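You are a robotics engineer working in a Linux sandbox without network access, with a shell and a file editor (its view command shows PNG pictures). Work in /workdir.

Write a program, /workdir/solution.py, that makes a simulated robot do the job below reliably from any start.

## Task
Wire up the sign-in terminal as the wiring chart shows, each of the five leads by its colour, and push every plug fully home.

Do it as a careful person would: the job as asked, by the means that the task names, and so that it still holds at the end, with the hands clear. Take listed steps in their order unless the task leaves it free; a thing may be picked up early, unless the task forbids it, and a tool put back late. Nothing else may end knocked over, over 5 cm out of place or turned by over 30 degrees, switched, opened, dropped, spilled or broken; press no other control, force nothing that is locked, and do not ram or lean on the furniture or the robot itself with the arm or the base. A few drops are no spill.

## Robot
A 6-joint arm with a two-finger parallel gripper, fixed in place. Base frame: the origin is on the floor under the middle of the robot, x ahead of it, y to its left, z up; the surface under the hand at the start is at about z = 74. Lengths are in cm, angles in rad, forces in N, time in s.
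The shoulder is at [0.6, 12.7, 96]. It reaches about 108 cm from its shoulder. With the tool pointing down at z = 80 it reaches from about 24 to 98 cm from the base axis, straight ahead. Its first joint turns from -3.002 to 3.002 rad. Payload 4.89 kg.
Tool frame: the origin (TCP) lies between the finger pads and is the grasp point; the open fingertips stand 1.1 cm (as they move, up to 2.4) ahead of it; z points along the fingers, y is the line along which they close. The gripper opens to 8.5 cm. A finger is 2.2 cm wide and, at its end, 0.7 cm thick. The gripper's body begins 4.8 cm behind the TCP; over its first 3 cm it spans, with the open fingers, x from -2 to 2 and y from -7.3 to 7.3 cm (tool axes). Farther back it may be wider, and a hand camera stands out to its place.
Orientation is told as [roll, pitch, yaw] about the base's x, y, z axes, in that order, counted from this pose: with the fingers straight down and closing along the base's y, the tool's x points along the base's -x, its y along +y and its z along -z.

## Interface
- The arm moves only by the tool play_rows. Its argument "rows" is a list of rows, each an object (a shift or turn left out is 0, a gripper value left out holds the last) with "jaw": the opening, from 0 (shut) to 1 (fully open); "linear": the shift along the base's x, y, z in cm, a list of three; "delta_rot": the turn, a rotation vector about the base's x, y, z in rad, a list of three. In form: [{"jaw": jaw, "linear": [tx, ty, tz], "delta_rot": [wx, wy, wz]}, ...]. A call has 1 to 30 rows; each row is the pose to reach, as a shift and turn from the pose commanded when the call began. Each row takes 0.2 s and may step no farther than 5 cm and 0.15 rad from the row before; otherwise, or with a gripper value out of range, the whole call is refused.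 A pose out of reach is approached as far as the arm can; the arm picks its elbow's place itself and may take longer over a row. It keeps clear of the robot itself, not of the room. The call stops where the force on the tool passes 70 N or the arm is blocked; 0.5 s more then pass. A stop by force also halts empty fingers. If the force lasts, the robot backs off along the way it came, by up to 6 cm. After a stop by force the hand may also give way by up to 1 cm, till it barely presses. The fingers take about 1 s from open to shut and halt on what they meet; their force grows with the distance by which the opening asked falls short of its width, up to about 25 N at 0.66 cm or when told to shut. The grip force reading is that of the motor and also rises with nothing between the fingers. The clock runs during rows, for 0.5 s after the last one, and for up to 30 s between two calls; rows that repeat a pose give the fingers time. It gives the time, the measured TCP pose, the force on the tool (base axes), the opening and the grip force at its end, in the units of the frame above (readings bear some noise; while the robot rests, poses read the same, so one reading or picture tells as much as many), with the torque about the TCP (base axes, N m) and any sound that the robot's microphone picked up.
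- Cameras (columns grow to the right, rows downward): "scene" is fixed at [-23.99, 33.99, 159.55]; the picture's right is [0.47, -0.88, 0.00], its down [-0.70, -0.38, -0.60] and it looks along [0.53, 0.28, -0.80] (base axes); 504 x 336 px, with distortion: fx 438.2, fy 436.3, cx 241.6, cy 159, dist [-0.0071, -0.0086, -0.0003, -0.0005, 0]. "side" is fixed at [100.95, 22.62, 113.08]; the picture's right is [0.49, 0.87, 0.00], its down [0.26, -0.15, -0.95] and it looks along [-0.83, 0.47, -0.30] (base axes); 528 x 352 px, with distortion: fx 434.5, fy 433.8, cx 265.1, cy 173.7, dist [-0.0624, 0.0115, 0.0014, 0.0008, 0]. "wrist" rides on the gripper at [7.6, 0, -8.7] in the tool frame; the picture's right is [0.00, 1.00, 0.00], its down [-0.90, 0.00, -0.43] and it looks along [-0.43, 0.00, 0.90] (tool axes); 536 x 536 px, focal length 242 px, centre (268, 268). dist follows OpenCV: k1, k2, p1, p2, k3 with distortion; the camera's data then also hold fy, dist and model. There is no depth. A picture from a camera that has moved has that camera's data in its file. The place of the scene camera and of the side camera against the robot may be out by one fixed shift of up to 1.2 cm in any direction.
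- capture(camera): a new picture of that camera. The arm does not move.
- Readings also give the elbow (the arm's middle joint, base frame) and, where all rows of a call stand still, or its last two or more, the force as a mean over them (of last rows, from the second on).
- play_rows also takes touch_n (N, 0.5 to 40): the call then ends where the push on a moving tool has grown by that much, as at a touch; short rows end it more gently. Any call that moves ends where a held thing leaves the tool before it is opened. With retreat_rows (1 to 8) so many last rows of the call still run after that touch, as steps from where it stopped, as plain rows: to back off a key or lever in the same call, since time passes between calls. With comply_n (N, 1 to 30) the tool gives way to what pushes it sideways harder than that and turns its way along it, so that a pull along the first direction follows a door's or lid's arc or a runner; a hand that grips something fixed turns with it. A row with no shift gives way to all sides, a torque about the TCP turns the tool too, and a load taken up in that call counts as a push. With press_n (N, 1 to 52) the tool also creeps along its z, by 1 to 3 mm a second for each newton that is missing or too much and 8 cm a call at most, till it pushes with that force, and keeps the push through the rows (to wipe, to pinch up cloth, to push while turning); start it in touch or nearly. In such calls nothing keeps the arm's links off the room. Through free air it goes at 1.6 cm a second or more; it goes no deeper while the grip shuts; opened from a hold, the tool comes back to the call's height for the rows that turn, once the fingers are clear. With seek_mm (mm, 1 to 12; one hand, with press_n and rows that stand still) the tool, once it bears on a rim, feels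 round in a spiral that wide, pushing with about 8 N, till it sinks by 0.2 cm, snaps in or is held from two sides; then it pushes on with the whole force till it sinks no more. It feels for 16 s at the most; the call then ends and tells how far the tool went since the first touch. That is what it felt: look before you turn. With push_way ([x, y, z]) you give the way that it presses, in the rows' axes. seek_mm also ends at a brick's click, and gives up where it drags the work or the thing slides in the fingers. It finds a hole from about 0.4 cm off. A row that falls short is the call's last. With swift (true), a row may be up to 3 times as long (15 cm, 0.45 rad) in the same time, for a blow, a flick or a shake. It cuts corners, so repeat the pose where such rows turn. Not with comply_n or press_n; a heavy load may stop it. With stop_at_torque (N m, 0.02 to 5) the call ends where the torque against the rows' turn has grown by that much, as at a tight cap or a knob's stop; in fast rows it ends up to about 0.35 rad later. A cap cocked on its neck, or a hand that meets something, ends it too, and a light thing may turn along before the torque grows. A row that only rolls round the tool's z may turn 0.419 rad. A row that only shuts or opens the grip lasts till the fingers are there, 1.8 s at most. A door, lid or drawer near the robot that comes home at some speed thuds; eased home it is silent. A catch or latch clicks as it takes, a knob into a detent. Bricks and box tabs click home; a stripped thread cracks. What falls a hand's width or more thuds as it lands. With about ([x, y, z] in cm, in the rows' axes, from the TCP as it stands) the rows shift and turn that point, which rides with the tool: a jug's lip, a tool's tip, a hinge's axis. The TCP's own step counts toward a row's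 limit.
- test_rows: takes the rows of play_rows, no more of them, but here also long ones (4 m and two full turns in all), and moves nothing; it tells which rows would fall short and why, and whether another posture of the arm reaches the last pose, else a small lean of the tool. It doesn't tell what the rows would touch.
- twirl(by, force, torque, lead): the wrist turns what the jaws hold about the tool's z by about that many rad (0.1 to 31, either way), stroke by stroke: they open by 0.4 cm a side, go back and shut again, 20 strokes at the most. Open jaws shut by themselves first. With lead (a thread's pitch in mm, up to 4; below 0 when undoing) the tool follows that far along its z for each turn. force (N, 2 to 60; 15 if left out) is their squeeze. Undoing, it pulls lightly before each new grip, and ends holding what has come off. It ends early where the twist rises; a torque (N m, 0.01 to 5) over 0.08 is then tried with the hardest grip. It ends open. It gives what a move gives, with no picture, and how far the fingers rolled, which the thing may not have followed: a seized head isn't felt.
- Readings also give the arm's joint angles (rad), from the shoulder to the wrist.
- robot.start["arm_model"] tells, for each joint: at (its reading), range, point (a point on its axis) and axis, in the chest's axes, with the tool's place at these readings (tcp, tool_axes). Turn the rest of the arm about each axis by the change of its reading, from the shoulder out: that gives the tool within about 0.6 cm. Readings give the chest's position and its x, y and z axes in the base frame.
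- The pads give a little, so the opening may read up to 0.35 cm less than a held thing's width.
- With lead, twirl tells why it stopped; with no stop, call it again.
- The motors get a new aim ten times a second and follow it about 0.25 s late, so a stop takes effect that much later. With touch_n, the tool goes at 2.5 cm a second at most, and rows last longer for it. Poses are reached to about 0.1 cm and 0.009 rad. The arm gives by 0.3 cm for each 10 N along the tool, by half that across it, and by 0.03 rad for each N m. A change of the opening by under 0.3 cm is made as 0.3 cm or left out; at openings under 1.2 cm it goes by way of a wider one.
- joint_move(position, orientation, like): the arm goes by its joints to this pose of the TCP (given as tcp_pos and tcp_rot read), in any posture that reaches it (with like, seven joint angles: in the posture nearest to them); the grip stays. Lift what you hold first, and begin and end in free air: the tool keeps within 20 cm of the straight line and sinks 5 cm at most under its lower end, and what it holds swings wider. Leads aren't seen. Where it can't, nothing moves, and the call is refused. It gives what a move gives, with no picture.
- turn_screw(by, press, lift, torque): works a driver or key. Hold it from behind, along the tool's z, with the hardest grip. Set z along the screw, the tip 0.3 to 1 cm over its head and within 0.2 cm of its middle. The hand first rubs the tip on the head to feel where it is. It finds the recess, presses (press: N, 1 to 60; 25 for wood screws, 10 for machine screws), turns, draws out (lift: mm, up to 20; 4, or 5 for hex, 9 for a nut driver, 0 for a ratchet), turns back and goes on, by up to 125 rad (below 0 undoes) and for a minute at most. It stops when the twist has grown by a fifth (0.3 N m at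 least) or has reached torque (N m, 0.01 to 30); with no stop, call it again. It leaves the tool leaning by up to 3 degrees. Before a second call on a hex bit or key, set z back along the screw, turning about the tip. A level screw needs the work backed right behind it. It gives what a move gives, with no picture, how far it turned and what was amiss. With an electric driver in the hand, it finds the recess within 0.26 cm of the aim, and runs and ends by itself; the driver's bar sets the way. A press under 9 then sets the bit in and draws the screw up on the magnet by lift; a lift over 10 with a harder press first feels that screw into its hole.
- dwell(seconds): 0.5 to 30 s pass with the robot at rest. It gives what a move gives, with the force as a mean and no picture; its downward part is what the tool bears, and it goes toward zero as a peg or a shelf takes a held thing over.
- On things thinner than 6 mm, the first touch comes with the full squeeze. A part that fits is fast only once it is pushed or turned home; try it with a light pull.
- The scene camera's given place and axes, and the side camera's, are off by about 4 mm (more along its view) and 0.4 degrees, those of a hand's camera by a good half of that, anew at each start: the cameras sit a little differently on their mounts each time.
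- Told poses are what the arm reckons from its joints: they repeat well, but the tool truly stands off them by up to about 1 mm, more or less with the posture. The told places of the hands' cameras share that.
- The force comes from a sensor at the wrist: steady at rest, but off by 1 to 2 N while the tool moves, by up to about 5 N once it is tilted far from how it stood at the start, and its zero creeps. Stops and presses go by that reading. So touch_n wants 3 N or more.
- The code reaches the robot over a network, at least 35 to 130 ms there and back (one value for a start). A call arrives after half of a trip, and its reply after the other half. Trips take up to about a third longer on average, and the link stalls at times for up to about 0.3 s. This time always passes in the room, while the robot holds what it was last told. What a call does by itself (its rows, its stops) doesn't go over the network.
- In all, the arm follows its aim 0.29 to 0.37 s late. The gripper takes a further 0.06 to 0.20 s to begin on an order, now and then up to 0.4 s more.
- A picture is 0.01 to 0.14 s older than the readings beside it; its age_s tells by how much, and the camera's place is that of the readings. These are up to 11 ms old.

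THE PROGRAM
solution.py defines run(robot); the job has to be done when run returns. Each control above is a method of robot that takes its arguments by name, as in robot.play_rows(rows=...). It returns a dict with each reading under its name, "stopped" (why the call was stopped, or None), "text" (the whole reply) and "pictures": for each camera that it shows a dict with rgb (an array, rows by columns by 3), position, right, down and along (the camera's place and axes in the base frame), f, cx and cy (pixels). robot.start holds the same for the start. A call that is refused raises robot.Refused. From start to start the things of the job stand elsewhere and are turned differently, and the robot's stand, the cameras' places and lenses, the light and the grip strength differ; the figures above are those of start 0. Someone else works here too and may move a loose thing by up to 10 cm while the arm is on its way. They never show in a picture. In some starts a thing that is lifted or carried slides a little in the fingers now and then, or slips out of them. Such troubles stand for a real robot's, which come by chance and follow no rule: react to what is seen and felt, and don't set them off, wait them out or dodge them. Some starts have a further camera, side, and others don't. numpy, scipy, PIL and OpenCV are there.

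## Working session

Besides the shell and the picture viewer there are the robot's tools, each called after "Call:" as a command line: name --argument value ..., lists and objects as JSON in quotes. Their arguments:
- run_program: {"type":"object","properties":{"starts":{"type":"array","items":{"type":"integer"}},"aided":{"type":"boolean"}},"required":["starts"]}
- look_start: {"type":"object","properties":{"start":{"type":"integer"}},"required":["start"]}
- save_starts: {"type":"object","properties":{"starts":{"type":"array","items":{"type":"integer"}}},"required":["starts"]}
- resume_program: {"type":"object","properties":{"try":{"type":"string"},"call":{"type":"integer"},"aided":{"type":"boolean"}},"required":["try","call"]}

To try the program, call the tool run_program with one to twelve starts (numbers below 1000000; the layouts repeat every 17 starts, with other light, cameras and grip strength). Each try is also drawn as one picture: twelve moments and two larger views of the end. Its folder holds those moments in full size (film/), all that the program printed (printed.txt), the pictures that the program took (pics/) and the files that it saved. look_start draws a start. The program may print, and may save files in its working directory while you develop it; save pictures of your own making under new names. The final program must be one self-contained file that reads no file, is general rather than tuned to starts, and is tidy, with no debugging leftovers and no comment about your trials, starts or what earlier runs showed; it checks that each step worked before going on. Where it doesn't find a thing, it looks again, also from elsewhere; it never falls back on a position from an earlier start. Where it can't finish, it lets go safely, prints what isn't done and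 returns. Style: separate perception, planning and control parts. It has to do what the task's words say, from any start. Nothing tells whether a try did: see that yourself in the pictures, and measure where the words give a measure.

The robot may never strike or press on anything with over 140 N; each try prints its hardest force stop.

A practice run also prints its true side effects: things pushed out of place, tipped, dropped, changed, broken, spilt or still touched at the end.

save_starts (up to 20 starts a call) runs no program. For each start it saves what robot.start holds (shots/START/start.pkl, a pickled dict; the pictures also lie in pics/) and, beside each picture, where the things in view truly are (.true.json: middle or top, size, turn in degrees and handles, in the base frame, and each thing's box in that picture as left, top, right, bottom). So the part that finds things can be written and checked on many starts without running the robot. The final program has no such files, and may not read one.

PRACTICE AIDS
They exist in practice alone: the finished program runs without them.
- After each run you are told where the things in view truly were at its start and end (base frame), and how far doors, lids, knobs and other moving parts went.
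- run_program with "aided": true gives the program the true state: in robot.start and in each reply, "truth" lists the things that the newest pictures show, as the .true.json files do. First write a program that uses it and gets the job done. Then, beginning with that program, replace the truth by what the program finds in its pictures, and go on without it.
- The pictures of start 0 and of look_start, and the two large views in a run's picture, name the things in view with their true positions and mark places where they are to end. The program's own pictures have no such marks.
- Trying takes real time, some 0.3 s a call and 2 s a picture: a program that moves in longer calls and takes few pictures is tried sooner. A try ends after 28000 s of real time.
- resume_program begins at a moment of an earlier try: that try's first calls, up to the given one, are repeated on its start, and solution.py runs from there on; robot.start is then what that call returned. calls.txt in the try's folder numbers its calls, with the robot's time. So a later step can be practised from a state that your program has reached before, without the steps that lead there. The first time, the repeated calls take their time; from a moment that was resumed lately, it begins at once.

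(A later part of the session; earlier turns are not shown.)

View /workdir/v/o.png

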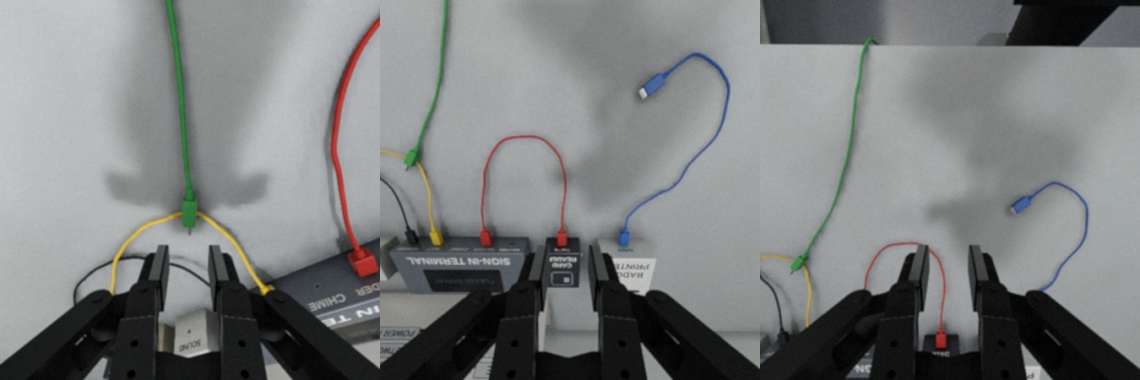

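```bash
cd /workdir && wc -l src/*.py && cat src/p4_plan.py
```

```text
   22 src/p0_head.py
  321 src/p1_model.py
  384 src/p2_survey.py
  279 src/p3_leads.py
  363 src/p4_plan.py
  146 src/p5_control.py
  315 src/p6_job.py
 1830 total

# ======================================================================================================================
# Planning
# ======================================================================================================================

HOVER_HEIGHT = 6.0


class Arm:
    """The arm's kinematics, to tell which poses it reaches."""
    JOINT_MARGIN = 0.15

    def __init__(self, start):
        model, chest = start['arm_model'], np.array(start['chest axes'])
        turning = np.any(model['axis'], axis=1)
        self.points = start['chest position'] + np.array(model['point'])[turning] @ chest
        self.axes = unit(np.array(model['axis'])[turning] @ chest)
        self.play = (np.array(model['range']).T - model['at']).T[turning] + (self.JOINT_MARGIN, -self.JOINT_MARGIN)
        self.start = Pose.of(start)

    def azimuth(self, position):
        x, y, _ = position - self.points[0]
        return np.arctan2(y, x)

    def turned_to(self, position, heading, lean=0.0, roll=0.0):
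        """A pose with that turn of the heading which lies in the range of the wrist."""
        return Pose(position, nearest_turn(heading, self.azimuth(position) - 0.2), lean, roll)

    def forward(self, changes):
        """The tool's position and axes and the Jacobian, with the joints turned by so much from the start."""
        rotation, shift, points, axes = np.eye(3), np.zeros(3), [], []
        turns = Rotation.from_rotvec(self.axes * changes[:, None]).as_matrix()
        for point, axis, turn in zip(self.points, self.axes, turns):
            points.append(rotation @ point + shift)
            axes.append(rotation @ axis)
            rotation, shift = rotation @ turn, shift + rotation @ (point - turn @ point)
        position = rotation @ self.start.position + shift
        return position, rotation @ self.start.axes, np.hstack([np.cross(axes, position - points), axes]).T

    def reaches(self, pose):
        swing = self.azimuth(pose.position) - self.azimuth(self.start.position)
        changes = np.array([swing, 0, 0, 0, 0, swing - pose.heading + self.start.heading])
        for _ in range(25):
            position, axes, jacobian = self.forward(changes)
            error = np.concatenate([pose.position - position, Rotation.from_matrix(pose.axes @ axes.T).as_rotvec()])
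            if np.abs(error).max() < 0.003:
                return np.all((changes > self.play[:, 0]) & (changes < self.play[:, 1]))
            step = np.linalg.lstsq(jacobian, error, rcond=1e-5)[0]
            changes += step / max(1, np.abs(step).max() / 0.4)
        return False

    def within_reach(self, pose):
        """The pose, drawn in toward the base if the arm does not reach that far."""
        poses = (pose.shifted(-distance * level(self.azimuth(pose.position))) for distance in range(0, 24, 2))
        return next(filter(self.reaches, poses), pose)


@lru_cache(None)
def gripper_cloud(opening):
    """Points all over the gripper and its camera, in the tool frame."""
    camera = CAMERA_IN_TOOL + cuboid((-2.5, 2.5), (-3, 3), (-3, 1.5))
    return np.concatenate([np.linspace(first, second, 7) for part in (*gripper_parts(opening), camera)
                           for first, second in itertools.combinations(part, 2)])


def gripper_at(pose, opening):
    return pose.to_base(gripper_cloud(round(opening, 1)))


@dataclass(frozen=True)
class Grip:
    """Where the fingers shut, and how far they are open when they come down."""
    pose: Pose
    opening: float


class PosePlanner:
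    """Finds poses in which the gripper takes and places plugs and cables without meeting anything else."""
    LOW_GRIP, HIGH_GRIP = 0.12, 0.45  # the fingertips' height over the table; the high one passes over a cable
    PAD_SETBACK = 0.7
    CABLE_OPENING, CABLE_RELEASE, PLUG_RELEASE = 1.6, 4.0, 3.0
    CARRY_HEIGHT, STAND_OFF, FAR_OFF = 5.0, 9.0, 27.0
    TAUT_LENGTH, TAUT_TURNS = CABLE_LENGTH - 0.6, (2.55, 2.3, 2.0)
    TOPPLE_ROLL = 0.9

    def __init__(self, arm, station):
        self.arm, self.station, self.row = arm, station, station.row
        self.random = np.random.default_rng(0)

    def is_clear(self, pose, opening, plugs=()):
        """Whether the gripper can come straight down to this pose."""
        cloud = gripper_at(pose, opening)
        return (all(self.station.clearance(cloud + lift * UP) > 0.15 for lift in (0, 1, 2, 3))
                and all(plug.clearance(cloud) > 0.1 for plug in plugs)
                and self.arm.reaches(pose) and self.arm.reaches(pose.shifted(HOVER_HEIGHT * UP)))

    def above_table(self, pose, opening, height):
        """The pose, raised until no part of the gripper is lower than this over the table while the fingers shut."""
        lowest = min(gripper_at(pose, width)[:, 2].min() for width in (opening, 1.0))
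        return pose.shifted(max(self.row.table + height - lowest, 0) * UP)

    def pose_for(self, held, front):
        """The pose that has the held plug level, pointing into the boxes, with the front of its body at a place."""
        axes = attitude(self.row.heading, 0, 0) @ held.axes.T
        heading, dip, roll = Rotation.from_matrix(axes @ TOOL_DOWN.T).as_euler('ZYX')
        return self.arm.turned_to(front, heading, -dip, roll).placing(held.front, front)

    def stand_off(self, held, port, distance=STAND_OFF):
        """The pose in which the held plug waits in front of its port."""
        return self.pose_for(held, port.position - distance * self.row.inward + (self.CARRY_HEIGHT - PORT_HEIGHT) * UP)

    def home_pose(self, held, port):
        """The pose in which the held plug is fully home, or None if the gripper does not get there."""
        pose = self.pose_for(held, port.position)
        room = block_clearance(self.station.boxes, self.row.coordinates(gripper_at(pose, held.width + 0.8)))
        return pose if room > 0.05 and pose.lean < 0.75 and self.arm.reaches(pose) else None

    def resting_pose(self, held, port, overview):
        """A pose that lays the held plug down in the open in front of its port, or one that rights it if need be."""
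        right = self.row.coordinates(port.position)[0]
        places = self.row.place(cuboid(right - np.sign(right) * np.arange(10), range(-20, -9), [held.height / 2 + 0.1]))
        place = places[np.minimum(overview.room(other_colours(port.colour), places), 3).argmax()]
        upright = self.pose_for(held, place + BODY_LENGTH / 2 * self.row.inward)
        poses = () if held.fits_port else self.random.permutation(list(self.righting_poses(held, port, upright)))
        return next((pose for pose in poses if self.is_clear(pose, self.PLUG_RELEASE)),
                    self.above_table(upright, self.PLUG_RELEASE, self.LOW_GRIP))

    def righting_poses(self, held, port, upright):
        """Poses from which a plug that is held on its side may come to lie flat.

        They tip it over, or take twist out of its cable by pulling that straight from the lead's other port."""
        place = upright.to_base(held.centre)
        for roll in (-self.TOPPLE_ROLL, self.TOPPLE_ROLL):
            askew = replace(upright, roll=roll).placing(held.centre, place)
            yield self.above_table(askew, self.PLUG_RELEASE, self.HIGH_GRIP)
        for other_port, turn in itertools.product(self.station.filled_ports(port.colour), self.TAUT_TURNS):
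            turn *= np.sign((other_port.position - port.position) @ self.row.right)
            end = self.station.seated(other_port).rear + self.TAUT_LENGTH * level(self.row.heading + turn)
            taut = replace(upright, heading=upright.heading + turn).placing(held.rear, np.append(end[:2], place[2]))
            yield self.above_table(taut, self.PLUG_RELEASE, self.LOW_GRIP)

    def grip_at(self, plug, lean, gap, height):
        """A grip on a plug's body that leans toward its tip, with a gap on either side and a height over the table."""
        opening = plug.width + 2 * gap
        pad_end = plug.place([BODY_LENGTH / 2 - self.PAD_SETBACK - PAD_HALF_WIDTH * np.cos(lean), 0,
                              self.LOW_GRIP - plug.height / 2 + PAD_HALF_WIDTH * np.sin(lean)])
        pose = self.arm.turned_to(pad_end, plug.heading, lean + plug.rise).placing(fingertip(plug.width) * UP, pad_end)
        return Grip(self.above_table(pose, opening, height), opening)

    def serves(self, grip, plug, port, others=()):
        """Whether the fingers get to a grip on a plug, and with it to the port with some reach to spare."""
        home = self.is_clear(grip.pose, grip.opening, others) and self.home_pose(plug.held_at(grip.pose), port)
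        return home and self.arm.reaches(home.shifted(0.6 * self.row.inward))

    def plug_grip(self, plug, port, cable_beside, others):
        """A grip with which a loose plug can be taken and put into the port, or None."""
        leans = (0.22, 0.33, 0.45, 0.55) if cable_beside else (0.33, 0.22, 0.45, 0.55, 0.62, 0.69)
        grips = (self.grip_at(plug, lean, gap, self.HIGH_GRIP if cable_beside else self.LOW_GRIP)
                 for lean in leans for gap in (0.6, 0.35))
        return next((grip for grip in grips if self.serves(grip, plug, port, others)), None)

    def seated_grip(self, plug, port):
        """A grip with which a seated plug, even one that is askew, can be taken and put into the port; or None."""
        grips = (self.grip_at(plug, lean, 0.9, 0) for lean in (0.33, 0.45, 0.55, 0.62, 0.69))
        return next((grip for grip in grips if self.serves(grip, plug, port)), None)

    def cable_grip(self, place, heading, end, plugs):
        """A grip on a cable that runs along this heading, facing the lead's end if it can; or None."""
        heading += np.pi * (level(heading) @ (end - place) < 0)
        for turn, tilt, lean in itertools.product((0, np.pi), (0, 0.15), (0, 0.15)):
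            roll = tilt * np.sign(level(heading + turn + np.pi / 2) @ self.row.inward)
            pose = self.arm.turned_to(place, heading + turn, lean, roll).placing(fingertip(1.0) * UP, place - 1.3 * UP)
            pose = self.above_table(pose, 1.0, 0.0)
            if self.is_clear(pose, self.CABLE_OPENING, plugs):
                return Grip(pose, self.CABLE_OPENING)
        return None


class DrawPlanner:
    """Plans how to draw a plug into the open by its cable, from near the boxes or from under other leads.

    Each place on the cable is weighed with each of the SHIFTS, so arrays run over the places, then over the shifts."""
    SHIFTS = np.array([distance * level(step * np.pi / 12) for distance in (7, 11, 16, 22) for step in range(24)])

    def __init__(self, poses):
        self.poses, self.station, self.row = poses, poses.station, poses.row
        self.random = np.random.default_rng(0)
        self.places_tried = []

    def lead_end(self, overview, colour):
        """The best guess at a plug that is not in sight: the part of its lead farthest from the other end; or None."""
        points = overview.lead_points(colour)
        if not len(points):
            return None
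        other_end, *_ = (*(plug.centre for plug in overview.plugs_of(colour)),
                         *(port.position for port in self.station.filled_ports(colour)),
                         points[cdist(points, points).sum(1).argmin()])
        along = overview.along_lead(colour, other_end, points)
        return points[np.where(along < 1.5 * CABLE_LENGTH, along, -along).argmax()]

    def place_on_lead(self, overview, colour, end):
        """Some place on a lead, a short way from its end."""
        points = overview.lead_points(colour)
        points = points[np.abs(length(points - end) - 13) < 8]
        return self.random.choice(points) if len(points) else end

    def landings(self, end, places, spans):
        """Where the lead's end comes to lie, trailing behind the fingers by its span of cable."""
        landings = end
        for share in np.linspace(0, 1, 16):
            rope = landings - places - share * self.SHIFTS
            landings = landings - unit(rope) * np.maximum(length(rope) - spans, 0)[..., None]
        return landings

    def grip_costs(self, scores, places, spans, colour, overview):
        """Low for a place that is clearly seen, near the plug, apart from other leads and not tried before."""
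        tried = sum(length((places - place)[..., :2]) < 2 for place in self.places_tried)
        bundled = overview.room(other_colours(colour), places) < 0.6
        return 5 * (1 - scores) + 0.15 * spans + 3 * bundled + 1.5 * tried

    def way_costs(self, places, landings, overview):
        """Low for a short way that keeps off the wired leads and takes the plug out from under them."""
        goals = places + self.SHIFTS
        hooks_wired, stays_under = (overview.room(self.station.wired, np.linspace(start, goals, 16)).min(0) < 1.2
                                    for start in (np.broadcast_to(places, goals.shape), landings))
        return 0.04 * length(self.SHIFTS) + 8 * hooks_wired + 3 * stays_under

    def landing_costs(self, end, landings, goals, colour, overview):
        """Low where the plug ends in a new place, off the boxes and the other leads, and points toward the ports."""
        distance = self.row.distance(landings)
        return (np.maximum(6 - length(landings - end), 0)
                + np.maximum(10 - distance, 0) + 0.3 * np.maximum(distance - 24, 0)
                - np.minimum(overview.room(other_colours(colour), landings), 3.5)
                + 5 * np.maximum(0.1 - unit(landings - goals) @ self.row.inward, 0))

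    def allowed(self, places, along, colour):
        """Which shifts stay in the work area and do not strain a plug that is in its port."""
        goals = places + self.SHIFTS
        right, inward, _ = np.moveaxis(self.row.coordinates(goals), -1, 0)
        allowed = (inward < -8) & (inward > -32) & (np.abs(right) < 42)
        for port in self.station.filled_ports(colour):
            slack = np.maximum(CABLE_LENGTH - 1.15 * along, length(places - port.position) - 1)
            allowed &= length(goals - port.position) < slack
        return allowed

    def plan(self, spots, end, colour, overview):
        """The grip at one of the spots on the cable and the pose to let go at, or None."""
        spots = [spot for spot in spots if length(spot[1] - end) > 4]
        if not spots:
            return None
        scores, places, headings = (np.array(column)[:, None] for column in zip(*spots))
        along = overview.along_lead(colour, end, places[:, 0])[:, None]
        spans = np.minimum(along, 1.25 * length(places - end))
        landings, goals = self.landings(end, places, spans), places + self.SHIFTS
        costs = (self.grip_costs(scores, places, spans, colour, overview) + self.way_costs(places, landings, overview)
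                 + self.landing_costs(end, landings, goals, colour, overview))
        costs += self.random.uniform(0, 0.4, costs.shape)
        costs[~self.allowed(places, along, colour)] = np.inf
        for spot in costs.min(1).argsort():
            grip = self.poses.cable_grip(places[spot, 0], headings[spot, 0], end, overview.plugs)
            for shift in costs[spot].argsort()[:10] if grip else ():
                before, after = end - places[spot, 0], landings[spot, shift] - goals[spot, shift]
                turn = np.clip(np.arctan2(np.cross(before, after)[2], before @ after), -1.2, 1.2)
                goal = replace(grip.pose.shifted(self.SHIFTS[shift]), heading=grip.pose.heading + turn)
                if np.isfinite(costs[spot, shift]) and self.poses.is_clear(goal, self.poses.CABLE_RELEASE):
                    return grip, goal
        return None

    def record(self, place):
        self.places_tried.append(place)


class Action(Enum):
    """Connect a loose plug, draw it into the open, or move its lead's other plug over from the port that has it."""
    CONNECT, DRAW, MOVE_OVER = range(3)


@dataclass(frozen=True)
class Task:
    """What to do for an open port, and its loose plug (None if it is not in sight)."""
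    action: Action
    port: Port
    plug: Plug


class TaskPlanner:
    """Chooses what to do next.

    A lead's attempts are the actions since one of its plugs went into a port; its setbacks go on past a move over."""
    PATIENCE = 7

    def __init__(self, poses):
        self.poses, self.station, self.row = poses, poses.station, poses.row
        self.attempts = {colour: [] for colour in COLOURS}
        self.setbacks = dict.fromkeys(COLOURS, 0)

    def record(self, task):
        colour = task.port.colour
        self.attempts[colour] = [] if task.port.filled else [*self.attempts[colour], task.action]
        self.setbacks[colour] = 0 if task.port.filled and task.action is Action.CONNECT else self.setbacks[colour] + 1

    def wants_clear_plug(self, colour):
        """Whether a plug under another lead is still to be drawn out, rather than taken as it lies."""
        return self.attempts[colour].count(Action.DRAW) < 8

    def grip_for(self, plug, port, lead_views, others):
        """A grip on a loose plug, or None if it is to be drawn into the open first."""
        covered, cable_beside = surroundings(lead_views, plug)
        if (covered and self.wants_clear_plug(plug.colour)) or abs(plug.rise) > 0.4:
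            return None
        return self.poses.plug_grip(plug, port, cable_beside, others)

    def lies_free(self, plug, port, overview):
        """Whether a plug can be picked, without lifting a wired lead that may then be carried along."""
        attempts, points = self.attempts[plug.colour], overview.lead_points(plug.colour)
        behind = points[(length(points - plug.centre) < 9) & ((points - plug.centre) @ plug.axes[:, 0] < 0)]
        under_wired = np.any(overview.room(self.station.wired, behind) < 0.4)
        if (under_wired and attempts.count(Action.DRAW) < 2) or attempts[-2:] == [Action.CONNECT] * 2:
            return False
        return self.grip_for(plug, port, overview.lead_views, overview.plugs_but(plug)) is not None

    def would_wind(self, plug, port, other_port):
        """Whether a plug would cross its own cable on the way to its port, and so wind it round the fingers."""
        right, inward, _ = self.row.coordinates(other_port.position) - self.row.coordinates(plug.centre)
        bearing = self.row.heading - np.arctan2(right, inward)
        side = np.sign((port.position - other_port.position) @ self.row.right)
        return side * (self.poses.arm.turned_to(plug.centre, plug.heading).heading - bearing) > 0.6

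    def wants_move_over(self, port, plugs):
        """Whether a lead that is in at one end is better off with that end in this port."""
        attempts, other_ports = self.attempts[port.colour], self.station.filled_ports(port.colour)
        if not other_ports or Action.MOVE_OVER in attempts[-3:]:
            return False
        return len(attempts) >= self.PATIENCE or any(plug.support >= 0.8 and self.would_wind(plug, port, *other_ports)
                                                     for plug in plugs)

    def options(self, colour, overview):
        """The tasks that are open for a lead, each with its cost.

        A begun lead comes first, then the one nearest the boxes, before others hang over it; a stubborn one waits."""
        ports = self.station.open_ports(colour)
        plugs = sorted(overview.plugs_of(colour), key=lambda plug: plug.centre @ self.row.right)
        distances = [self.row.distance(plug.centre) for plug in plugs]
        cost = np.mean(distances or [20]) if len(ports) == 2 else -10
        cost += 5 * max(len(self.attempts[colour]) - 2, 0) + 40 * (self.setbacks[colour] // self.PATIENCE)
        if ports and self.wants_move_over(ports[0], plugs):
            yield cost - 5, Task(Action.MOVE_OVER, ports[0], None)
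        if len(plugs) < len(ports):
            yield cost + 10, Task(Action.DRAW, ports[0], None)
            if plugs and plugs[0].axes[:, 0] @ self.row.right > 0:
                ports.reverse()
        for plug, port, distance in zip(plugs, ports, distances):
            if self.lies_free(plug, port, overview):
                other_ends = [other.centre for other in plugs if other is not plug]
                stretch = length(other_ends[0] - port.position) if other_ends else 36
                yield cost + 0.5 * max(32 - stretch, 0) - 0.02 * stretch, Task(Action.CONNECT, port, plug)
            else:
                yield cost + (-2 if distance < 5.5 else 3), Task(Action.DRAW, port, plug)

    def next_task(self, overview):
        options = (option for colour in COLOURS for option in self.options(colour, overview))
        return min(options, key=lambda option: option[0])[1]
```

```bash
cd /workdir && cat src/p6_job.py
```

```text
# ======================================================================================================================
# The job: looking
# ======================================================================================================================

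# Viewpoints: the camera's row coordinates, then the tool's heading off the row's, its lean and its roll.
CHART_VIEWPOINTS = ((5, -15, 24, 0.0, 1.0, 0.0), (-7, -16, 22, -0.1, 1.05, 0.0))
STATION_VIEWPOINTS = ((-22, -16, 27, 0.3, 0.45, 0.0), (-36, -16, 26, -0.1, 0.45, 0.2), (-34, -17, 14, -0.3, 0.6, 0.0),
                      (-20, -17, 14, 0.35, 0.6, -0.25), (-7, -17, 13, -0.3, 0.65, 0.25), (7, -17, 13, 0.3, 0.65, -0.25),
                      (20, -17, 14, -0.35, 0.6, 0.25), (33, -17, 14, 0.2, 0.6, 0.0), (31, -17, 25, -0.1, 0.45, 0.0),
                      (17, -14, 27, -0.3, 0.3, 0.3), (0, -10, 38, 0.0, -0.15, 0.0))
TABLE_VIEWPOINTS = ((21, -22, 36, 0.0, 0.05, 0.0), (-21, -22, 36, 0.0, 0.05, 0.0))
FURTHER_VIEWPOINTS = ((-21, -31, 34, 0.0, -0.2, 0.0), (21, -31, 34, 0.0, -0.2, 0.0))
REST_VIEWPOINT = (0, -25, 30, 0.0, 0.3, 0.0)


class Scout:
    """Takes the hand camera round and tells what it finds. Where it misses something, it looks again from elsewhere."""
    SEARCH_HEIGHT, CLOSE_HEIGHT = 38.0, 21.0
    SEARCH_AZIMUTHS, SEARCH_RADIUS = (0.9, 1.6, 0.2, -0.6, -1.4), 66.0
    SURVEY_OFFSETS = ((0, 0, 0), (4, -2, 1), (-4, 1, 2), (8, -4, 0))
    CABLE_HEIGHTS = (CABLE_RADIUS, 1.0, 1.8, 2.6)

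    def __init__(self, hand, arm):
        self.hand, self.arm = hand, arm
        self.row = self.station = None

    def go_to(self, viewpoint):
        *coordinates, turn, lean, roll = viewpoint
        place = self.row.point(*coordinates)
        pose = self.arm.turned_to(place, self.row.heading + turn, lean, roll).placing(CAMERA_IN_TOOL, place)
        self.hand.travel(self.arm.within_reach(pose))

    def look_from(self, viewpoint):
        """A view from as near to the viewpoint as the hand gets."""
        self.go_to(viewpoint)
        return self.hand.look()

    def look_here(self):
        return LeadView(self.hand.look(), self.station)

    def look_at_leads(self, viewpoints):
        return [LeadView(self.look_from(viewpoint), self.station) for viewpoint in viewpoints]

    def look_closely(self, place, offsets=((-7, -10), (7, -10), (0, 0))):
        right, inward, _ = self.row.coordinates(place)
        return self.look_at_leads((right + across, min(inward + ahead, -3), self.CLOSE_HEIGHT, 0.0, 0.15, 0.0)
                                  for across, ahead in offsets)

    def seek_terminal(self, place, heading):
        """A rough Row as it is seen from high over a place, or None."""
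        place = np.array([*place[:2], ROUGH_TABLE_HEIGHT + self.SEARCH_HEIGHT])
        self.hand.shift(max(place[2] - self.hand.pose.position[2], 0) * UP, opening=FULL_OPENING)
        self.hand.move(self.arm.within_reach(self.arm.turned_to(place, heading, 0.3)))
        return find_terminal(self.hand.look())

    def find_row(self, scene):
        """Seek the terminal where the fixed camera shows the leads, then all round; confirm it from its front."""
        spot = colourful_spot(scene)
        azimuths = self.SEARCH_AZIMUTHS if spot is None else (np.arctan2(spot[1], spot[0]), *self.SEARCH_AZIMUTHS)
        for azimuth, turn in itertools.product(azimuths, (0, 0.7, -0.7)):
            row = self.seek_terminal(self.SEARCH_RADIUS * level(azimuth), azimuth + turn)
            self.row = row and self.seek_terminal(row.point(0, -14, 0), row.heading)
            if self.row:
                return
        raise JobError('the terminal is not in sight')

    def survey(self):
        """Calibrate the camera, read the chart and measure the ports."""
        def look_from_all(viewpoints):
            return [self.look_from(np.add(viewpoint, (*offset, 0, 0, 0))) for viewpoint in viewpoints]

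        chart_views, views, wiring = [], [], None
        for offset in self.SURVEY_OFFSETS:
            chart_views = chart_views if wiring else look_from_all(CHART_VIEWPOINTS)
            views += look_from_all(STATION_VIEWPOINTS)
            mount = calibrate_mount(chart_views + views[-len(STATION_VIEWPOINTS):])
            if mount is None:
                continue
            self.hand.mount = mount
            chart_views, views = ([view.remounted(mount) for view in group] for group in (chart_views, views))
            wiring = wiring or read_wiring(chart_views, self.row)
            self.station = wiring and find_station(chart_views + views, self.row, wiring)
            if self.station:
                self.row, self.hand.table = self.station.row, self.station.row.table
                return
        raise JobError('not all ports were found' if wiring else 'the chart could not be read')

    def look_over_table(self):
        """An Overview of the loose plugs and the leads."""
        overview = Overview(self.look_at_leads(TABLE_VIEWPOINTS), self.station)
        if overview.is_complete:
            return overview
        return Overview(overview.lead_views + self.look_at_leads(FURTHER_VIEWPOINTS), self.station)

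    def measure_lying(self, rough):
        """A loose plug as it is measured from close by (None if it is not found there), and the views of it."""
        lead_views = self.look_closely(rough.centre)
        sheet = Sheet.around(rough.centre, self.row.right, -self.row.inward, 12, 12, 0.1)
        guess = min(spot_plugs(lead_views, sheet, rough.colour, rough.kind), default=None,
                    key=lambda plug: length(plug.centre - rough.centre))
        return guess and fit_lying_plug(lead_views, guess), lead_views

    def still_lies(self, plug):
        """Whether a plug under the hand is still where it was measured."""
        now = fit_plug([self.look_here()], plug, LYING_SPREAD / 10, reaches=(0.3, 0.2))
        return now.support >= 0.5 and length(now.centre - plug.centre) < 0.25

    def measure_cable(self, place, colour):
        """The spots near a place where a lead's cable can be taken, on the table or hanging over it."""
        lead_views = self.look_closely(place)
        sheets = [level_sheet(self.row, place, height, 20, 16, 0.08) for height in self.CABLE_HEIGHTS]
        return [spot for sheet in sheets for spot in spot_cable(lead_views, sheet, colour)]

    def measure_seated(self, ports):
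        """The plugs in neighbouring ports, None for a port that shows no plug."""
        middle, plugs = np.mean([port.position for port in ports], axis=0), [None] * len(ports)
        for offsets in (((-3, -4), (3, -4)), ((-6, -9), (6, -9))):
            lead_views = self.look_closely(middle, offsets)
            for number, port in enumerate(ports):
                plug = plugs[number] or fit_seated_plug(lead_views, self.station.seated(port))
                plugs[number] = plug if plug.support >= 0.45 else None
            if all(plugs):
                break
        return plugs


# ======================================================================================================================
# The job: handling
# ======================================================================================================================

class Fitter:
    """Puts the plugs into their ports one by one, and checks each step before the next."""
    MOST_TASKS = 80
    MOST_STANDING_OUT, MOST_SKEW = 0.11, 0.07
    RIM_FORCES, LEAST_SUPPORTS = (12.0, 18.0), (0.7, 0.4)  # for the first and the second round at a port
    SEARCH_OFFSETS = ((0, 0), (0, -0.28), (0, 0.28), (0.24, -0.14), (-0.24, -0.14), (0.24, 0.14), (-0.24, 0.14),
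                      (0, -0.55), (0, 0.55))
    SEARCH_PITCHES = (0, -0.06, 0.06, -0.12, 0.12)

    def __init__(self, hand, arm, scout):
        self.hand, self.scout, self.station, self.row = hand, scout, scout.station, scout.row
        self.poses = PosePlanner(arm, self.station)
        self.draws, self.tasks = DrawPlanner(self.poses), TaskPlanner(self.poses)
        self.overview, self.reseated = None, []

    def wire_up(self):
        for _ in range(self.MOST_TASKS):
            if self.station.open_ports():
                self.do_next_task()
            elif self.inspect():
                return
        raise JobError('too many attempts')

    def do_next_task(self):
        self.overview = self.scout.look_over_table()
        task = self.tasks.next_task(self.overview)
        if task.action is Action.MOVE_OVER:
            self.move_over(task.port)
        if task.action is Action.CONNECT:
            task = self.connect(task)
        if task.action is Action.DRAW:
            self.draw_out(task.port.colour, task.plug)
        self.tasks.record(task)

    def inspect(self):
        """Look at every port, and reseat a plug that is not fully home. Tells whether all were right."""
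        ports = self.station.ports
        plugs = [plug for pair in zip(ports[::2], ports[1::2]) for plug in self.scout.measure_seated(pair)]
        faults = [(port, plug) for port, plug in zip(ports, plugs) if not (plug and self.is_home(plug, port))]
        for port, plug in faults:
            self.replug(plug, port, port)
            self.reseated.append(port)
        return not faults

    def is_home(self, plug, port):
        """Whether a plug is fully in. Each time that it snaps in anew, more is put down to the pull of its cable."""
        play = 1 + 0.4 * self.reseated.count(port)
        return (self.row.distance(plug.front) < play * self.MOST_STANDING_OUT
                and abs(plug.axes[:, 0] @ self.row.right) < play * self.MOST_SKEW)

    def connect(self, task):
        """Pick a loose plug and put it into its port. Gives the task, changed to DRAW if the plug is not free."""
        plug, lead_views = self.scout.measure_lying(task.plug)
        if not plug:
            return task
        grip = self.tasks.grip_for(plug, task.port, lead_views, self.overview.plugs_but(task.plug))
        if not grip or plug.support <= 0.6:
            return Task(Action.DRAW, task.port, plug)
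        held = self.hand.hover_over(grip) and self.scout.still_lies(plug) and self.take(plug, grip)
        if not held:
            return task
        if carried := self.carry(held, grip, task.port):
            self.plug_in(carried, task.port)
        elif self.hand.shut() and self.hand.holds(held):
            self.hand.put_back(grip)
            return Task(Action.DRAW, task.port, plug)
        else:
            self.hand.let_go()
        return task

    def take(self, plug, grip):
        """Shut the fingers on a plug. Gives it in the tool frame, or None after letting go again."""
        if self.hand.grasp(grip):
            plug = min(plug, plug.turned_over(), key=lambda lying: abs(lying.width - self.hand.opening))
            if self.hand.holds(plug):
                return plug.held_at(self.hand.pose)
        self.hand.let_go()
        return None

    def carry(self, held, grip, port):
        """Lift the held plug and bring it before its port. Gives it as it sits now, or None if it is not free."""
        if not self.hand.draw_towards(grip.pose.shifted(self.poses.CARRY_HEIGHT * UP)):
            return None
        lead_view = self.scout.look_here()
        if carries_other_lead(lead_view, held) and self.tasks.wants_clear_plug(held.colour):
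            return None
        held = fit_held_plug(lead_view, held, self.LEAST_SUPPORTS[0])
        return held if self.hand.draw_towards(self.poses.stand_off(held, port)) else None

    def plug_in(self, held, port):
        """Push the held plug home from in front of its port, and let go; lay it down if that fails."""
        for rim_force, least_support in zip(self.RIM_FORCES, self.LEAST_SUPPORTS) if held.fits_port else ():
            held = fit_held_plug(self.scout.look_here(), held, least_support)
            port.filled = self.insert(held, port, rim_force)
            if port.filled or not (self.hand.holds(held) and self.hand.move(self.poses.stand_off(held, port), step=1)):
                break
        if self.hand.holds_something and not port.filled:
            pose = self.poses.resting_pose(held, port, self.overview)
            if not self.hand.draw_towards(pose.shifted(3 * UP)):
                self.hand.set_down()
                return
            self.hand.feel_towards(pose)
        self.hand.let_go()

    def insert(self, held, port, rim_force):
        """Try round the port while the tip meets its rim, and other pitches while it jams. Tells whether it is home."""
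        inward, seated, tip = self.row.inward, self.station.seated(port), held.kind.tip
        homes = [home for pitch in self.SEARCH_PITCHES if (home := self.poses.home_pose(held.pitched(pitch), port))]
        offsets = [right * self.row.right + up * UP for right, up in self.SEARCH_OFFSETS]
        if not (homes and self.hand.draw_towards(homes[0].shifted(-(tip + 2) * inward))):
            return False
        while homes and offsets:
            in_line = self.hand.draw_towards(homes[0].shifted(offsets[0] - (tip + 0.4) * inward), step=0.4)
            outcome = self.hand.push(held, seated, rim_force) if in_line and self.hand.holds(held) else Push.FAILED
            if outcome is Push.HOME:
                return True
            self.hand.shift(-(0.5 if outcome is Push.ON_RIM else tip) * inward, step=0.25)
            if outcome is Push.FAILED:
                break
            (offsets if outcome is Push.ON_RIM else homes).pop(0)
        self.hand.shift(-2.5 * inward, step=0.4)
        return False

    def move_over(self, port):
        """Bring the plug from a lead's other port into this one."""
        source, = self.station.filled_ports(port.colour)
        plug, = self.scout.measure_seated([source])
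        self.replug(plug, source, port)

    def replug(self, plug, source, port):
        """Take the plug, if there is one, out of a port and put it into the same or another one.

        The way to another one draws the lead away from the boxes. A plug that does not come out is left as it is."""
        source.filled = False
        if not plug:
            return
        seated = self.station.seated(source)
        plug = replace(seated, centre=seated.centre - self.row.distance(plug.front) * self.row.inward)
        grip = self.poses.seated_grip(plug, port)
        held = grip and self.hand.hover_over(grip) and self.take(plug, grip)
        if held and self.hand.shift(-3 * self.row.inward, step=0.4):
            if source is not port:
                self.hand.draw_towards(self.poses.stand_off(held, source, self.poses.FAR_OFF))
            self.hand.draw_towards(self.poses.stand_off(held, port))
            self.plug_in(held, port)
        else:
            self.hand.set_down()
            source.filled = True

    def draw_out(self, colour, plug):
        """Draw a plug into the open by its cable. The next look over the table tells how that came out."""
        overview = self.overview
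        end = plug.centre if plug else self.draws.lead_end(overview, colour)
        if end is None:
            return
        rough = self.draws.plan(spot_cable(overview.lead_views, overview.sheet, colour), end, colour, overview)
        place = rough[0].pose.position if rough else self.draws.place_on_lead(overview, colour, end)
        plan = self.draws.plan(self.scout.measure_cable(place, colour), end, colour, overview)
        self.draws.record(plan[0].pose.position if plan else place)
        if not plan:
            return
        grip, goal = plan
        if not (self.hand.hover_over(grip) and self.hand.grasp(grip)):
            self.hand.let_go()
        elif self.hand.shift(1.5 * UP, step=1) and self.hand.draw_towards(goal.shifted(1.5 * UP)):
            self.hand.feel_towards(goal.shifted(0.4 * UP))
            self.hand.let_go(self.poses.CABLE_RELEASE)
        else:
            self.hand.put_back(grip)


def run(robot):
    hand, arm = Hand(robot), Arm(robot.start)
    scout = Scout(hand, arm)
    try:
        scout.find_row(View(robot.start['pictures']['scene']))
        scout.survey()
        Fitter(hand, arm, scout).wire_up()
    except Exception as error:
        names = [port.name for port in scout.station.open_ports()] if scout.station else ['all']
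        print(f'Not done: {error}. Ports without their plug: {", ".join(names) or "none, but not all are confirmed"}.')
        hand.set_down()
    if scout.row:
        scout.go_to(REST_VIEWPOINT)
```

```bash
cd /workdir && cat src/p3_leads.py
```

```text
# ======================================================================================================================
# Perception: leads and plugs
# ======================================================================================================================

BLACK, UNKNOWN = class_of('black'), len(COLOURS) + 1
WORK_WIDTH, WORK_DEPTH = 116.0, 46.0

# How far a plug may be off a guess, along and about its own axes.
LYING_SPREAD = np.array([1.0, 1.0, 0.3, 0.15, 0.15, 0.5])
HELD_SPREAD = np.array([0.4, 0.1, 0.25, 0.15, 0.12, 0.01])
SEATED_SPREAD = np.array([0.5, 0.1, 0.1, 0.05, 0.05, 0.05])


class LeadView:
    """A view with the leads told from the table. A pixel's class is 0 for the table, class_of(colour) or UNKNOWN.

    The sure classes leave out the black that may be a shadow."""

    def __init__(self, view, station):
        self.view, row = view, station.row
        self.boxes, plugs_home = (view.silhouette([row.place(cuboid(*block.T)) for block in blocks], margin=2)
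                                  for blocks in (station.boxes, station.plugs_home))
        distance = row.distance(view.at_height(view.pixels, row.table))
        known = (view.unhidden > 0) & ~self.boxes & (distance < WORK_DEPTH) & (distance > -BOX_DEPTH)
        rgb = view.rgb / np.maximum(np.median(view.rgb[known] if known.any() else view.rgb[0], axis=0), 1)
        rgb = cv2.GaussianBlur(rgb.astype(np.float32), (0, 0), 0.6)
        pixel_size = (view.centre[2] - row.table) / view.focal
        size = int(3.2 / pixel_size) | 1

        self.paleness = 1.5 * rgb.min(2) - 0.5 * rgb.max(2)
        table = cv2.morphologyEx(np.where(known, cv2.blur(self.paleness, (3, 3)), np.float32(1.2)), cv2.MORPH_CLOSE,
                                 np.ones((size, size), np.uint8)).clip(0.2)
        contrast = known * (1 - self.paleness / table)
        brightness = rgb.max(2) / table

        self.classes = colour_classes(rgb / table[..., None], 0.16)
        self.classes[(colour_classes(rgb / table[..., None], 0.28) == 0) & (brightness < 0.68)] = BLACK
        self.classes[contrast < np.maximum(0.22, 0.48 * cv2.dilate(contrast, np.ones((5, 5), np.uint8)))] = 0
        self.classes[~known | plugs_home] = UNKNOWN

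        colourless = (self.classes == 0) | (self.classes >= BLACK)
        from_colour = cv2.distanceTransform(colourless.astype(np.uint8), cv2.DIST_L2, 3) * pixel_size
        too_dark_for_shadow = brightness < np.interp(from_colour, (0.1, 0.3, 1.0), (0.2, 0.4, 0.56))
        self.sure_classes = self.classes * ((self.classes != BLACK) | too_dark_for_shadow)

    def classes_at(self, points, sure=False):
        """The classes at a grid of points; UNKNOWN outside of the picture."""
        classes = self.sure_classes if sure else self.classes
        return UNKNOWN - self.view.sample(UNKNOWN - classes, points, cv2.INTER_NEAREST)

    def near_others(self, colour, radius):
        """The mask of the pixels within a radius of the leads of other colours."""
        others = ~np.isin(self.sure_classes, (0, class_of(colour), UNKNOWN))
        others = cv2.morphologyEx(others.astype(np.uint8), cv2.MORPH_OPEN, np.ones((2, 2), np.uint8))
        return cv2.distanceTransform(1 - others, cv2.DIST_L2, 3) <= radius


def share_of_views(lead_views, sheet, colours, sure=False):
    """For each cell of a sheet, which share of the views that see it show one of these colours there."""
    seen = np.array([lead_view.classes_at(sheet.points, sure) for lead_view in lead_views])
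    showing = np.isin(seen, [class_of(colour) for colour in colours])
    return (showing.sum(0) / np.maximum((seen != UNKNOWN).sum(0), 1)).astype(np.float32)


def level_sheet(row, centre, height, width, depth, cell):
    """A level sheet around a place, at a height over the table."""
    return Sheet.around(row.point(*row.coordinates(centre)[:2], height), row.right, -row.inward, width, depth, cell)


def mean_over(region):
    """The kernel that takes the mean over a mask."""
    return region / region.sum()


def best_places(sheet, layers, template, headings, least_score, spacing):
    """Slide and turn a template over the layers of a level sheet. Gives (score, place, heading), the best first.

    template(x, y) gives a kernel for each layer, from the distances along the heading and away from that line."""
    steps = np.arange(-round(3.5 / sheet.cell), round(3.5 / sheet.cell) + 1)
    offsets = sheet.point(*np.meshgrid(steps, steps)) - sheet.corner
    scores = []
    for heading in headings:
        kernels = template(offsets @ level(heading), np.abs(offsets @ level(heading + np.pi / 2)))
        scores.append(sum(cv2.filter2D(layer, -1, kernel.astype(np.float32), borderType=cv2.BORDER_CONSTANT)
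                          for layer, kernel in zip(layers, kernels)))
    best, turn = np.max(scores, axis=0), np.argmax(scores, axis=0)
    places = []
    while best.max() > least_score:
        row, column = np.unravel_index(best.argmax(), best.shape)
        places.append((best[row, column], sheet.point(column, row), headings[turn[row, column]]))
        cv2.circle(best, (int(column), int(row)), round(spacing / sheet.cell), 0, -1)
    return places


def spot_plugs(lead_views, sheet, colour, kind):
    """Rough poses of the plugs of a colour that lie on the table, the clearest first."""
    def template(x, y):
        past_end, past_side = np.abs(x) - BODY_LENGTH / 2, y - kind.width / 2
        body = (past_end < 0) & (past_side < 0)
        around = (past_end < 1) & (past_side < 0.8) & (y > 0.5) & ((past_end > 0.2) | (past_side > 0.3))
        in_line = (past_end > 0) & (past_end < 2) & (y < 0.25)
        return [mean_over(body) - 0.7 * mean_over(around) - 0.6 * np.sign(x) * mean_over(in_line)]

    places = best_places(sheet, [share_of_views(lead_views, sheet, [colour])], template,
                         np.radians(np.arange(-180, 180, 10)), 0.83, 3.2)
    return [Plug(colour, kind, place, attitude(heading, 0, 0), score) for score, place, heading in places]


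def spot_cable(lead_views, sheet, colour):
    """Places on a sheet where this lead's cable has room for the fingers beside it, as (score, place, heading)."""
    def template(x, y):
        beside = mean_over((np.abs(x) < 1.4) & (y > 0.65) & (y < 1.75))
        return [mean_over((np.abs(x) < 1.4) & (y < 0.16)), -1.5 * beside, -4 * beside]

    layers = [share_of_views(lead_views, sheet, [colour]) ** 2,
              *(share_of_views(lead_views, sheet, COLOURS, sure) for sure in (False, True))]
    return best_places(sheet, layers, template, np.radians(np.arange(0, 180, 10)), 0.3, 1.2)


def body_outline(view, plug):
    """Points in the plug's axes that, but for the rounding, make its body's outline; and its normals in the picture."""
    corners = cuboid((-1, 1), (-1, 1), (-1, 1)) * (plug.half_size - BODY_ROUNDING)
    pixels = view.project(plug.place(corners))
    hull = cv2.convexHull(pixels.astype(np.float32), returnPoints=False)[:, 0]
    normals = [level(heading)[:2] for heading in np.linspace(0, 2 * np.pi, 24, endpoint=False)]
    points = [corners[(pixels @ normal).argmax()] for normal in normals]
    for start, end in zip(hull, np.roll(hull, -1)):
        count = int(length(corners[end] - corners[start]) / 0.1)
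        normal = unit((pixels[end] - pixels[start])[::-1] * [1, -1])
        points += list(np.linspace(corners[start], corners[end], count + 2)[1:-1])
        normals += [normal * np.sign(normal @ (pixels[start] - pixels.mean(0)))] * count
    return np.array(points), np.array(normals)


def find_edges(lead_view, plug, reach, is_held):
    """Look for the edge of a plug's body within `reach` of its outline in a view.

    Gives a function that tells for a pose of the plug how far its outline is off the edges found, in cm."""
    view, (tip, boot) = lead_view.view, plug.ends
    points, normals = body_outline(view, plug)
    pixel_size = (plug.centre - view.centre) @ view.axes[:, 2] / view.focal
    outline = view.project(plug.place(points)) + normals * BODY_ROUNDING / pixel_size

    steps = np.arange(-reach / pixel_size - 0.75, reach / pixel_size + 0.76, 0.25)
    across = outline[:, None] + normals[:, None] * steps[:, None]
    profiles = map_coordinates(lead_view.paleness, across.T[::-1], order=1).T
    rises = profiles[:, 6:] - profiles[:, :-6]
    edges = outline + normals * steps[3:-3][(rises * (1 - 0.4 * (steps[3:-3] / steps[-1]) ** 2)).argmax(1), None]

    hidden = view.silhouette([*view.gripper, boot], margin=1) | lead_view.near_others(plug.colour, 0.2 / pixel_size)
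    if not is_held:
        hidden |= lead_view.boxes | view.silhouette([tip], margin=1)
    visible = map_coordinates(hidden.astype(np.uint8), outline.T[::-1], order=0, cval=1) == 0
    points, normals, edges, clear = points[visible], normals[visible], edges[visible], rises.max(1)[visible] > 0.04

    def errors(moved):
        beyond = ((view.project(moved.place(points)) - edges) * normals).sum(1) * pixel_size + BODY_ROUNDING
        return np.where(clear, beyond, 1)

    return errors


def fit_plug(lead_views, guess, spread, reaches=(0.5, 0.3, 0.2, 0.15), is_held=False):
    """Fit a plug to the edges in the views. Its support is the share of its outline that lies on an edge."""
    def moved(change):
        turn = Rotation.from_rotvec(change[3:]).as_matrix()
        return replace(guess, centre=guess.place(change[:3]), axes=guess.axes @ turn)

    def errors(change):
        return np.concatenate([measure(moved(change)) for measure in measures])

    def residuals(change):
        relative = errors(change) / (reach / 3)
        return np.concatenate([0.6 * np.sign(relative) * np.sqrt(np.log1p(relative ** 2)), change / spread])

    best = np.zeros(6)
    for reach in reaches:
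        measures = [find_edges(lead_view, moved(best), reach, is_held) for lead_view in lead_views]
        best = least_squares(residuals, best, x_scale=spread, max_nfev=15).x
    close = np.abs(errors(best)) < 0.09
    return replace(moved(best), support=close.sum() / max(len(close), 12))


def fit_lying_plug(lead_views, rough):
    """Fit a plug that lies flat or, if the views clearly say so, on its side."""
    flat = fit_plug(lead_views, rough, LYING_SPREAD)
    on_side = fit_plug(lead_views, flat.turned_over(), LYING_SPREAD)
    return on_side if on_side.support > flat.support + 0.1 else flat


def fit_seated_plug(lead_views, seated):
    """Fit the plug in a port. A round one may stand either way up."""
    guesses = [seated, replace(seated, on_side=True)] if seated.kind.is_round else [seated]
    return max((fit_plug(lead_views, guess, SEATED_SPREAD) for guess in guesses), key=lambda plug: plug.support)


def fit_held_plug(lead_view, held, least_support):
    """How a plug sits in the fingers, in the tool frame; as before if the view does not tell that clearly."""
    tool = lead_view.view.tool
    plug = fit_plug([lead_view], held.in_base(tool), HELD_SPREAD, is_held=True)
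    return plug.in_tool(tool) if plug.support >= least_support else held


def carries_other_lead(lead_view, held):
    """Whether another lead lies across the plug in the fingers."""
    view = lead_view.view
    body = cv2.erode(view.silhouette([view.tool.to_base(held.body)]).astype(np.uint8), np.ones((5, 5), np.uint8))
    classes = lead_view.sure_classes[(body > 0) & (lead_view.classes != UNKNOWN)]
    return np.isin(classes, list(map(class_of, other_colours(held.colour)))).sum() > 0.15 * max(len(classes), 300)


def surroundings(lead_views, plug):
    """Whether another lead lies across a plug or its neck, and whether a cable lies where the fingers come down."""
    def steepness(lead_view):
        is_hidden = lead_view.classes_at(plug.centre[None, None])[0, 0] == UNKNOWN
        return unit(lead_view.view.centre - plug.centre)[2] - is_hidden

    above = max(lead_views, key=steepness)
    end, side, high = plug.half_size
    x, y = np.meshgrid(np.arange(-5, 4, 0.05), np.arange(-2.5, 2.5, 0.05))
    layers = [plug.place(np.dstack([x, y, np.full_like(x, z)])) for z in (high, CABLE_RADIUS, CABLE_RADIUS - high)]
    top, neck, foot = (above.classes_at(points, sure=True) for points in layers)
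    top = np.where(x < end, above.classes_at(layers[0]), top)
    body = above.view.silhouette([plug.body, *plug.ends], margin=3).astype(np.uint8)
    around = above.view.sample(body, layers[-1], cv2.INTER_NEAREST) == 0
    on_plug = (x > -end) & np.where(x < end, np.abs(y) < side - 0.15, (np.abs(y) < 0.2) & (x < end + 0.8))
    on_neck = (x > -end - 2.5) & (x < -end) & (np.abs(y) < 0.15)
    under_fingers = around & (x > -1.7) & (x < 1.0) & (np.abs(y) < side + 1.3)
    covered = any((((top == other) & on_plug).sum() > 40 or ((neck == other) & on_neck).sum() > 30)
                  and ((foot == other) & around).sum() > 120
                  for other in map(class_of, other_colours(plug.colour)))
    return covered, ((foot > 0) & (foot < UNKNOWN) & under_fingers).sum() > 60


class Overview:
    """What lies on the table: the loose plugs, the course of the leads and the room between them."""

    def __init__(self, lead_views, station):
        def table_sheet(nearest, height):
            middle = station.row.point(0, -(nearest + WORK_DEPTH) / 2, 0)
            return level_sheet(station.row, middle, height, WORK_WIDTH, WORK_DEPTH - nearest, 0.15)

        def may_be_shadow(plug):
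            return plug.colour == 'black' and plug.support < 0.65 and station.row.distance(plug.centre) < 4

        self.lead_views, self.sheet = lead_views, table_sheet(2.5, CABLE_RADIUS)
        self.leads = {colour: share_of_views(lead_views, self.sheet, [colour], sure=True) > 0.3 for colour in COLOURS}
        self.plugs, plug_sheet = [], table_sheet(-4, BODY_HEIGHT / 2)
        for colour in COLOURS:
            if ports := station.open_ports(colour):
                guesses = spot_plugs(lead_views, plug_sheet, colour, ports[0].kind)[:len(ports) + 2]
                fits = (fit_plug(lead_views, guess, LYING_SPREAD / 2) for guess in guesses)
                self.plugs += itertools.islice(itertools.filterfalse(may_be_shadow, fits), len(ports))
        self.is_complete = len(self.plugs) == len(station.open_ports())

    def plugs_of(self, colour):
        return [plug for plug in self.plugs if plug.colour == colour]

    def plugs_but(self, plug):
        return [other for other in self.plugs if other is not plug]

    def lead_points(self, colour):
        """Points all along a lead, about 0.4 cm apart."""
        return np.unique((self.sheet.points[self.leads[colour]] / 0.4).round(), axis=0) * 0.4

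    def along_lead(self, colour, end, places):
        """How far the places are from a lead's end, measured along the lead. Gaps in it count fourfold."""
        nodes = np.vstack([end, places, self.lead_points(colour)])[:, :2]
        spans = cdist(nodes, nodes) + 1e-6
        return dijkstra(np.maximum(spans, 4 * spans - 3), indices=0)[1:len(places) + 1]

    def room(self, colours, points):
        """How far the points are from the leads of these colours."""
        free = sum((self.leads[colour] for colour in colours), np.zeros(self.sheet.shape)) == 0
        distance = cv2.distanceTransform(free.astype(np.uint8), cv2.DIST_L2, 3) * self.sheet.cell
        return map_coordinates(np.minimum(distance, WORK_WIDTH), np.moveaxis(self.sheet.index(points), -1, 0)[::-1],
                               order=1, mode='nearest')
```

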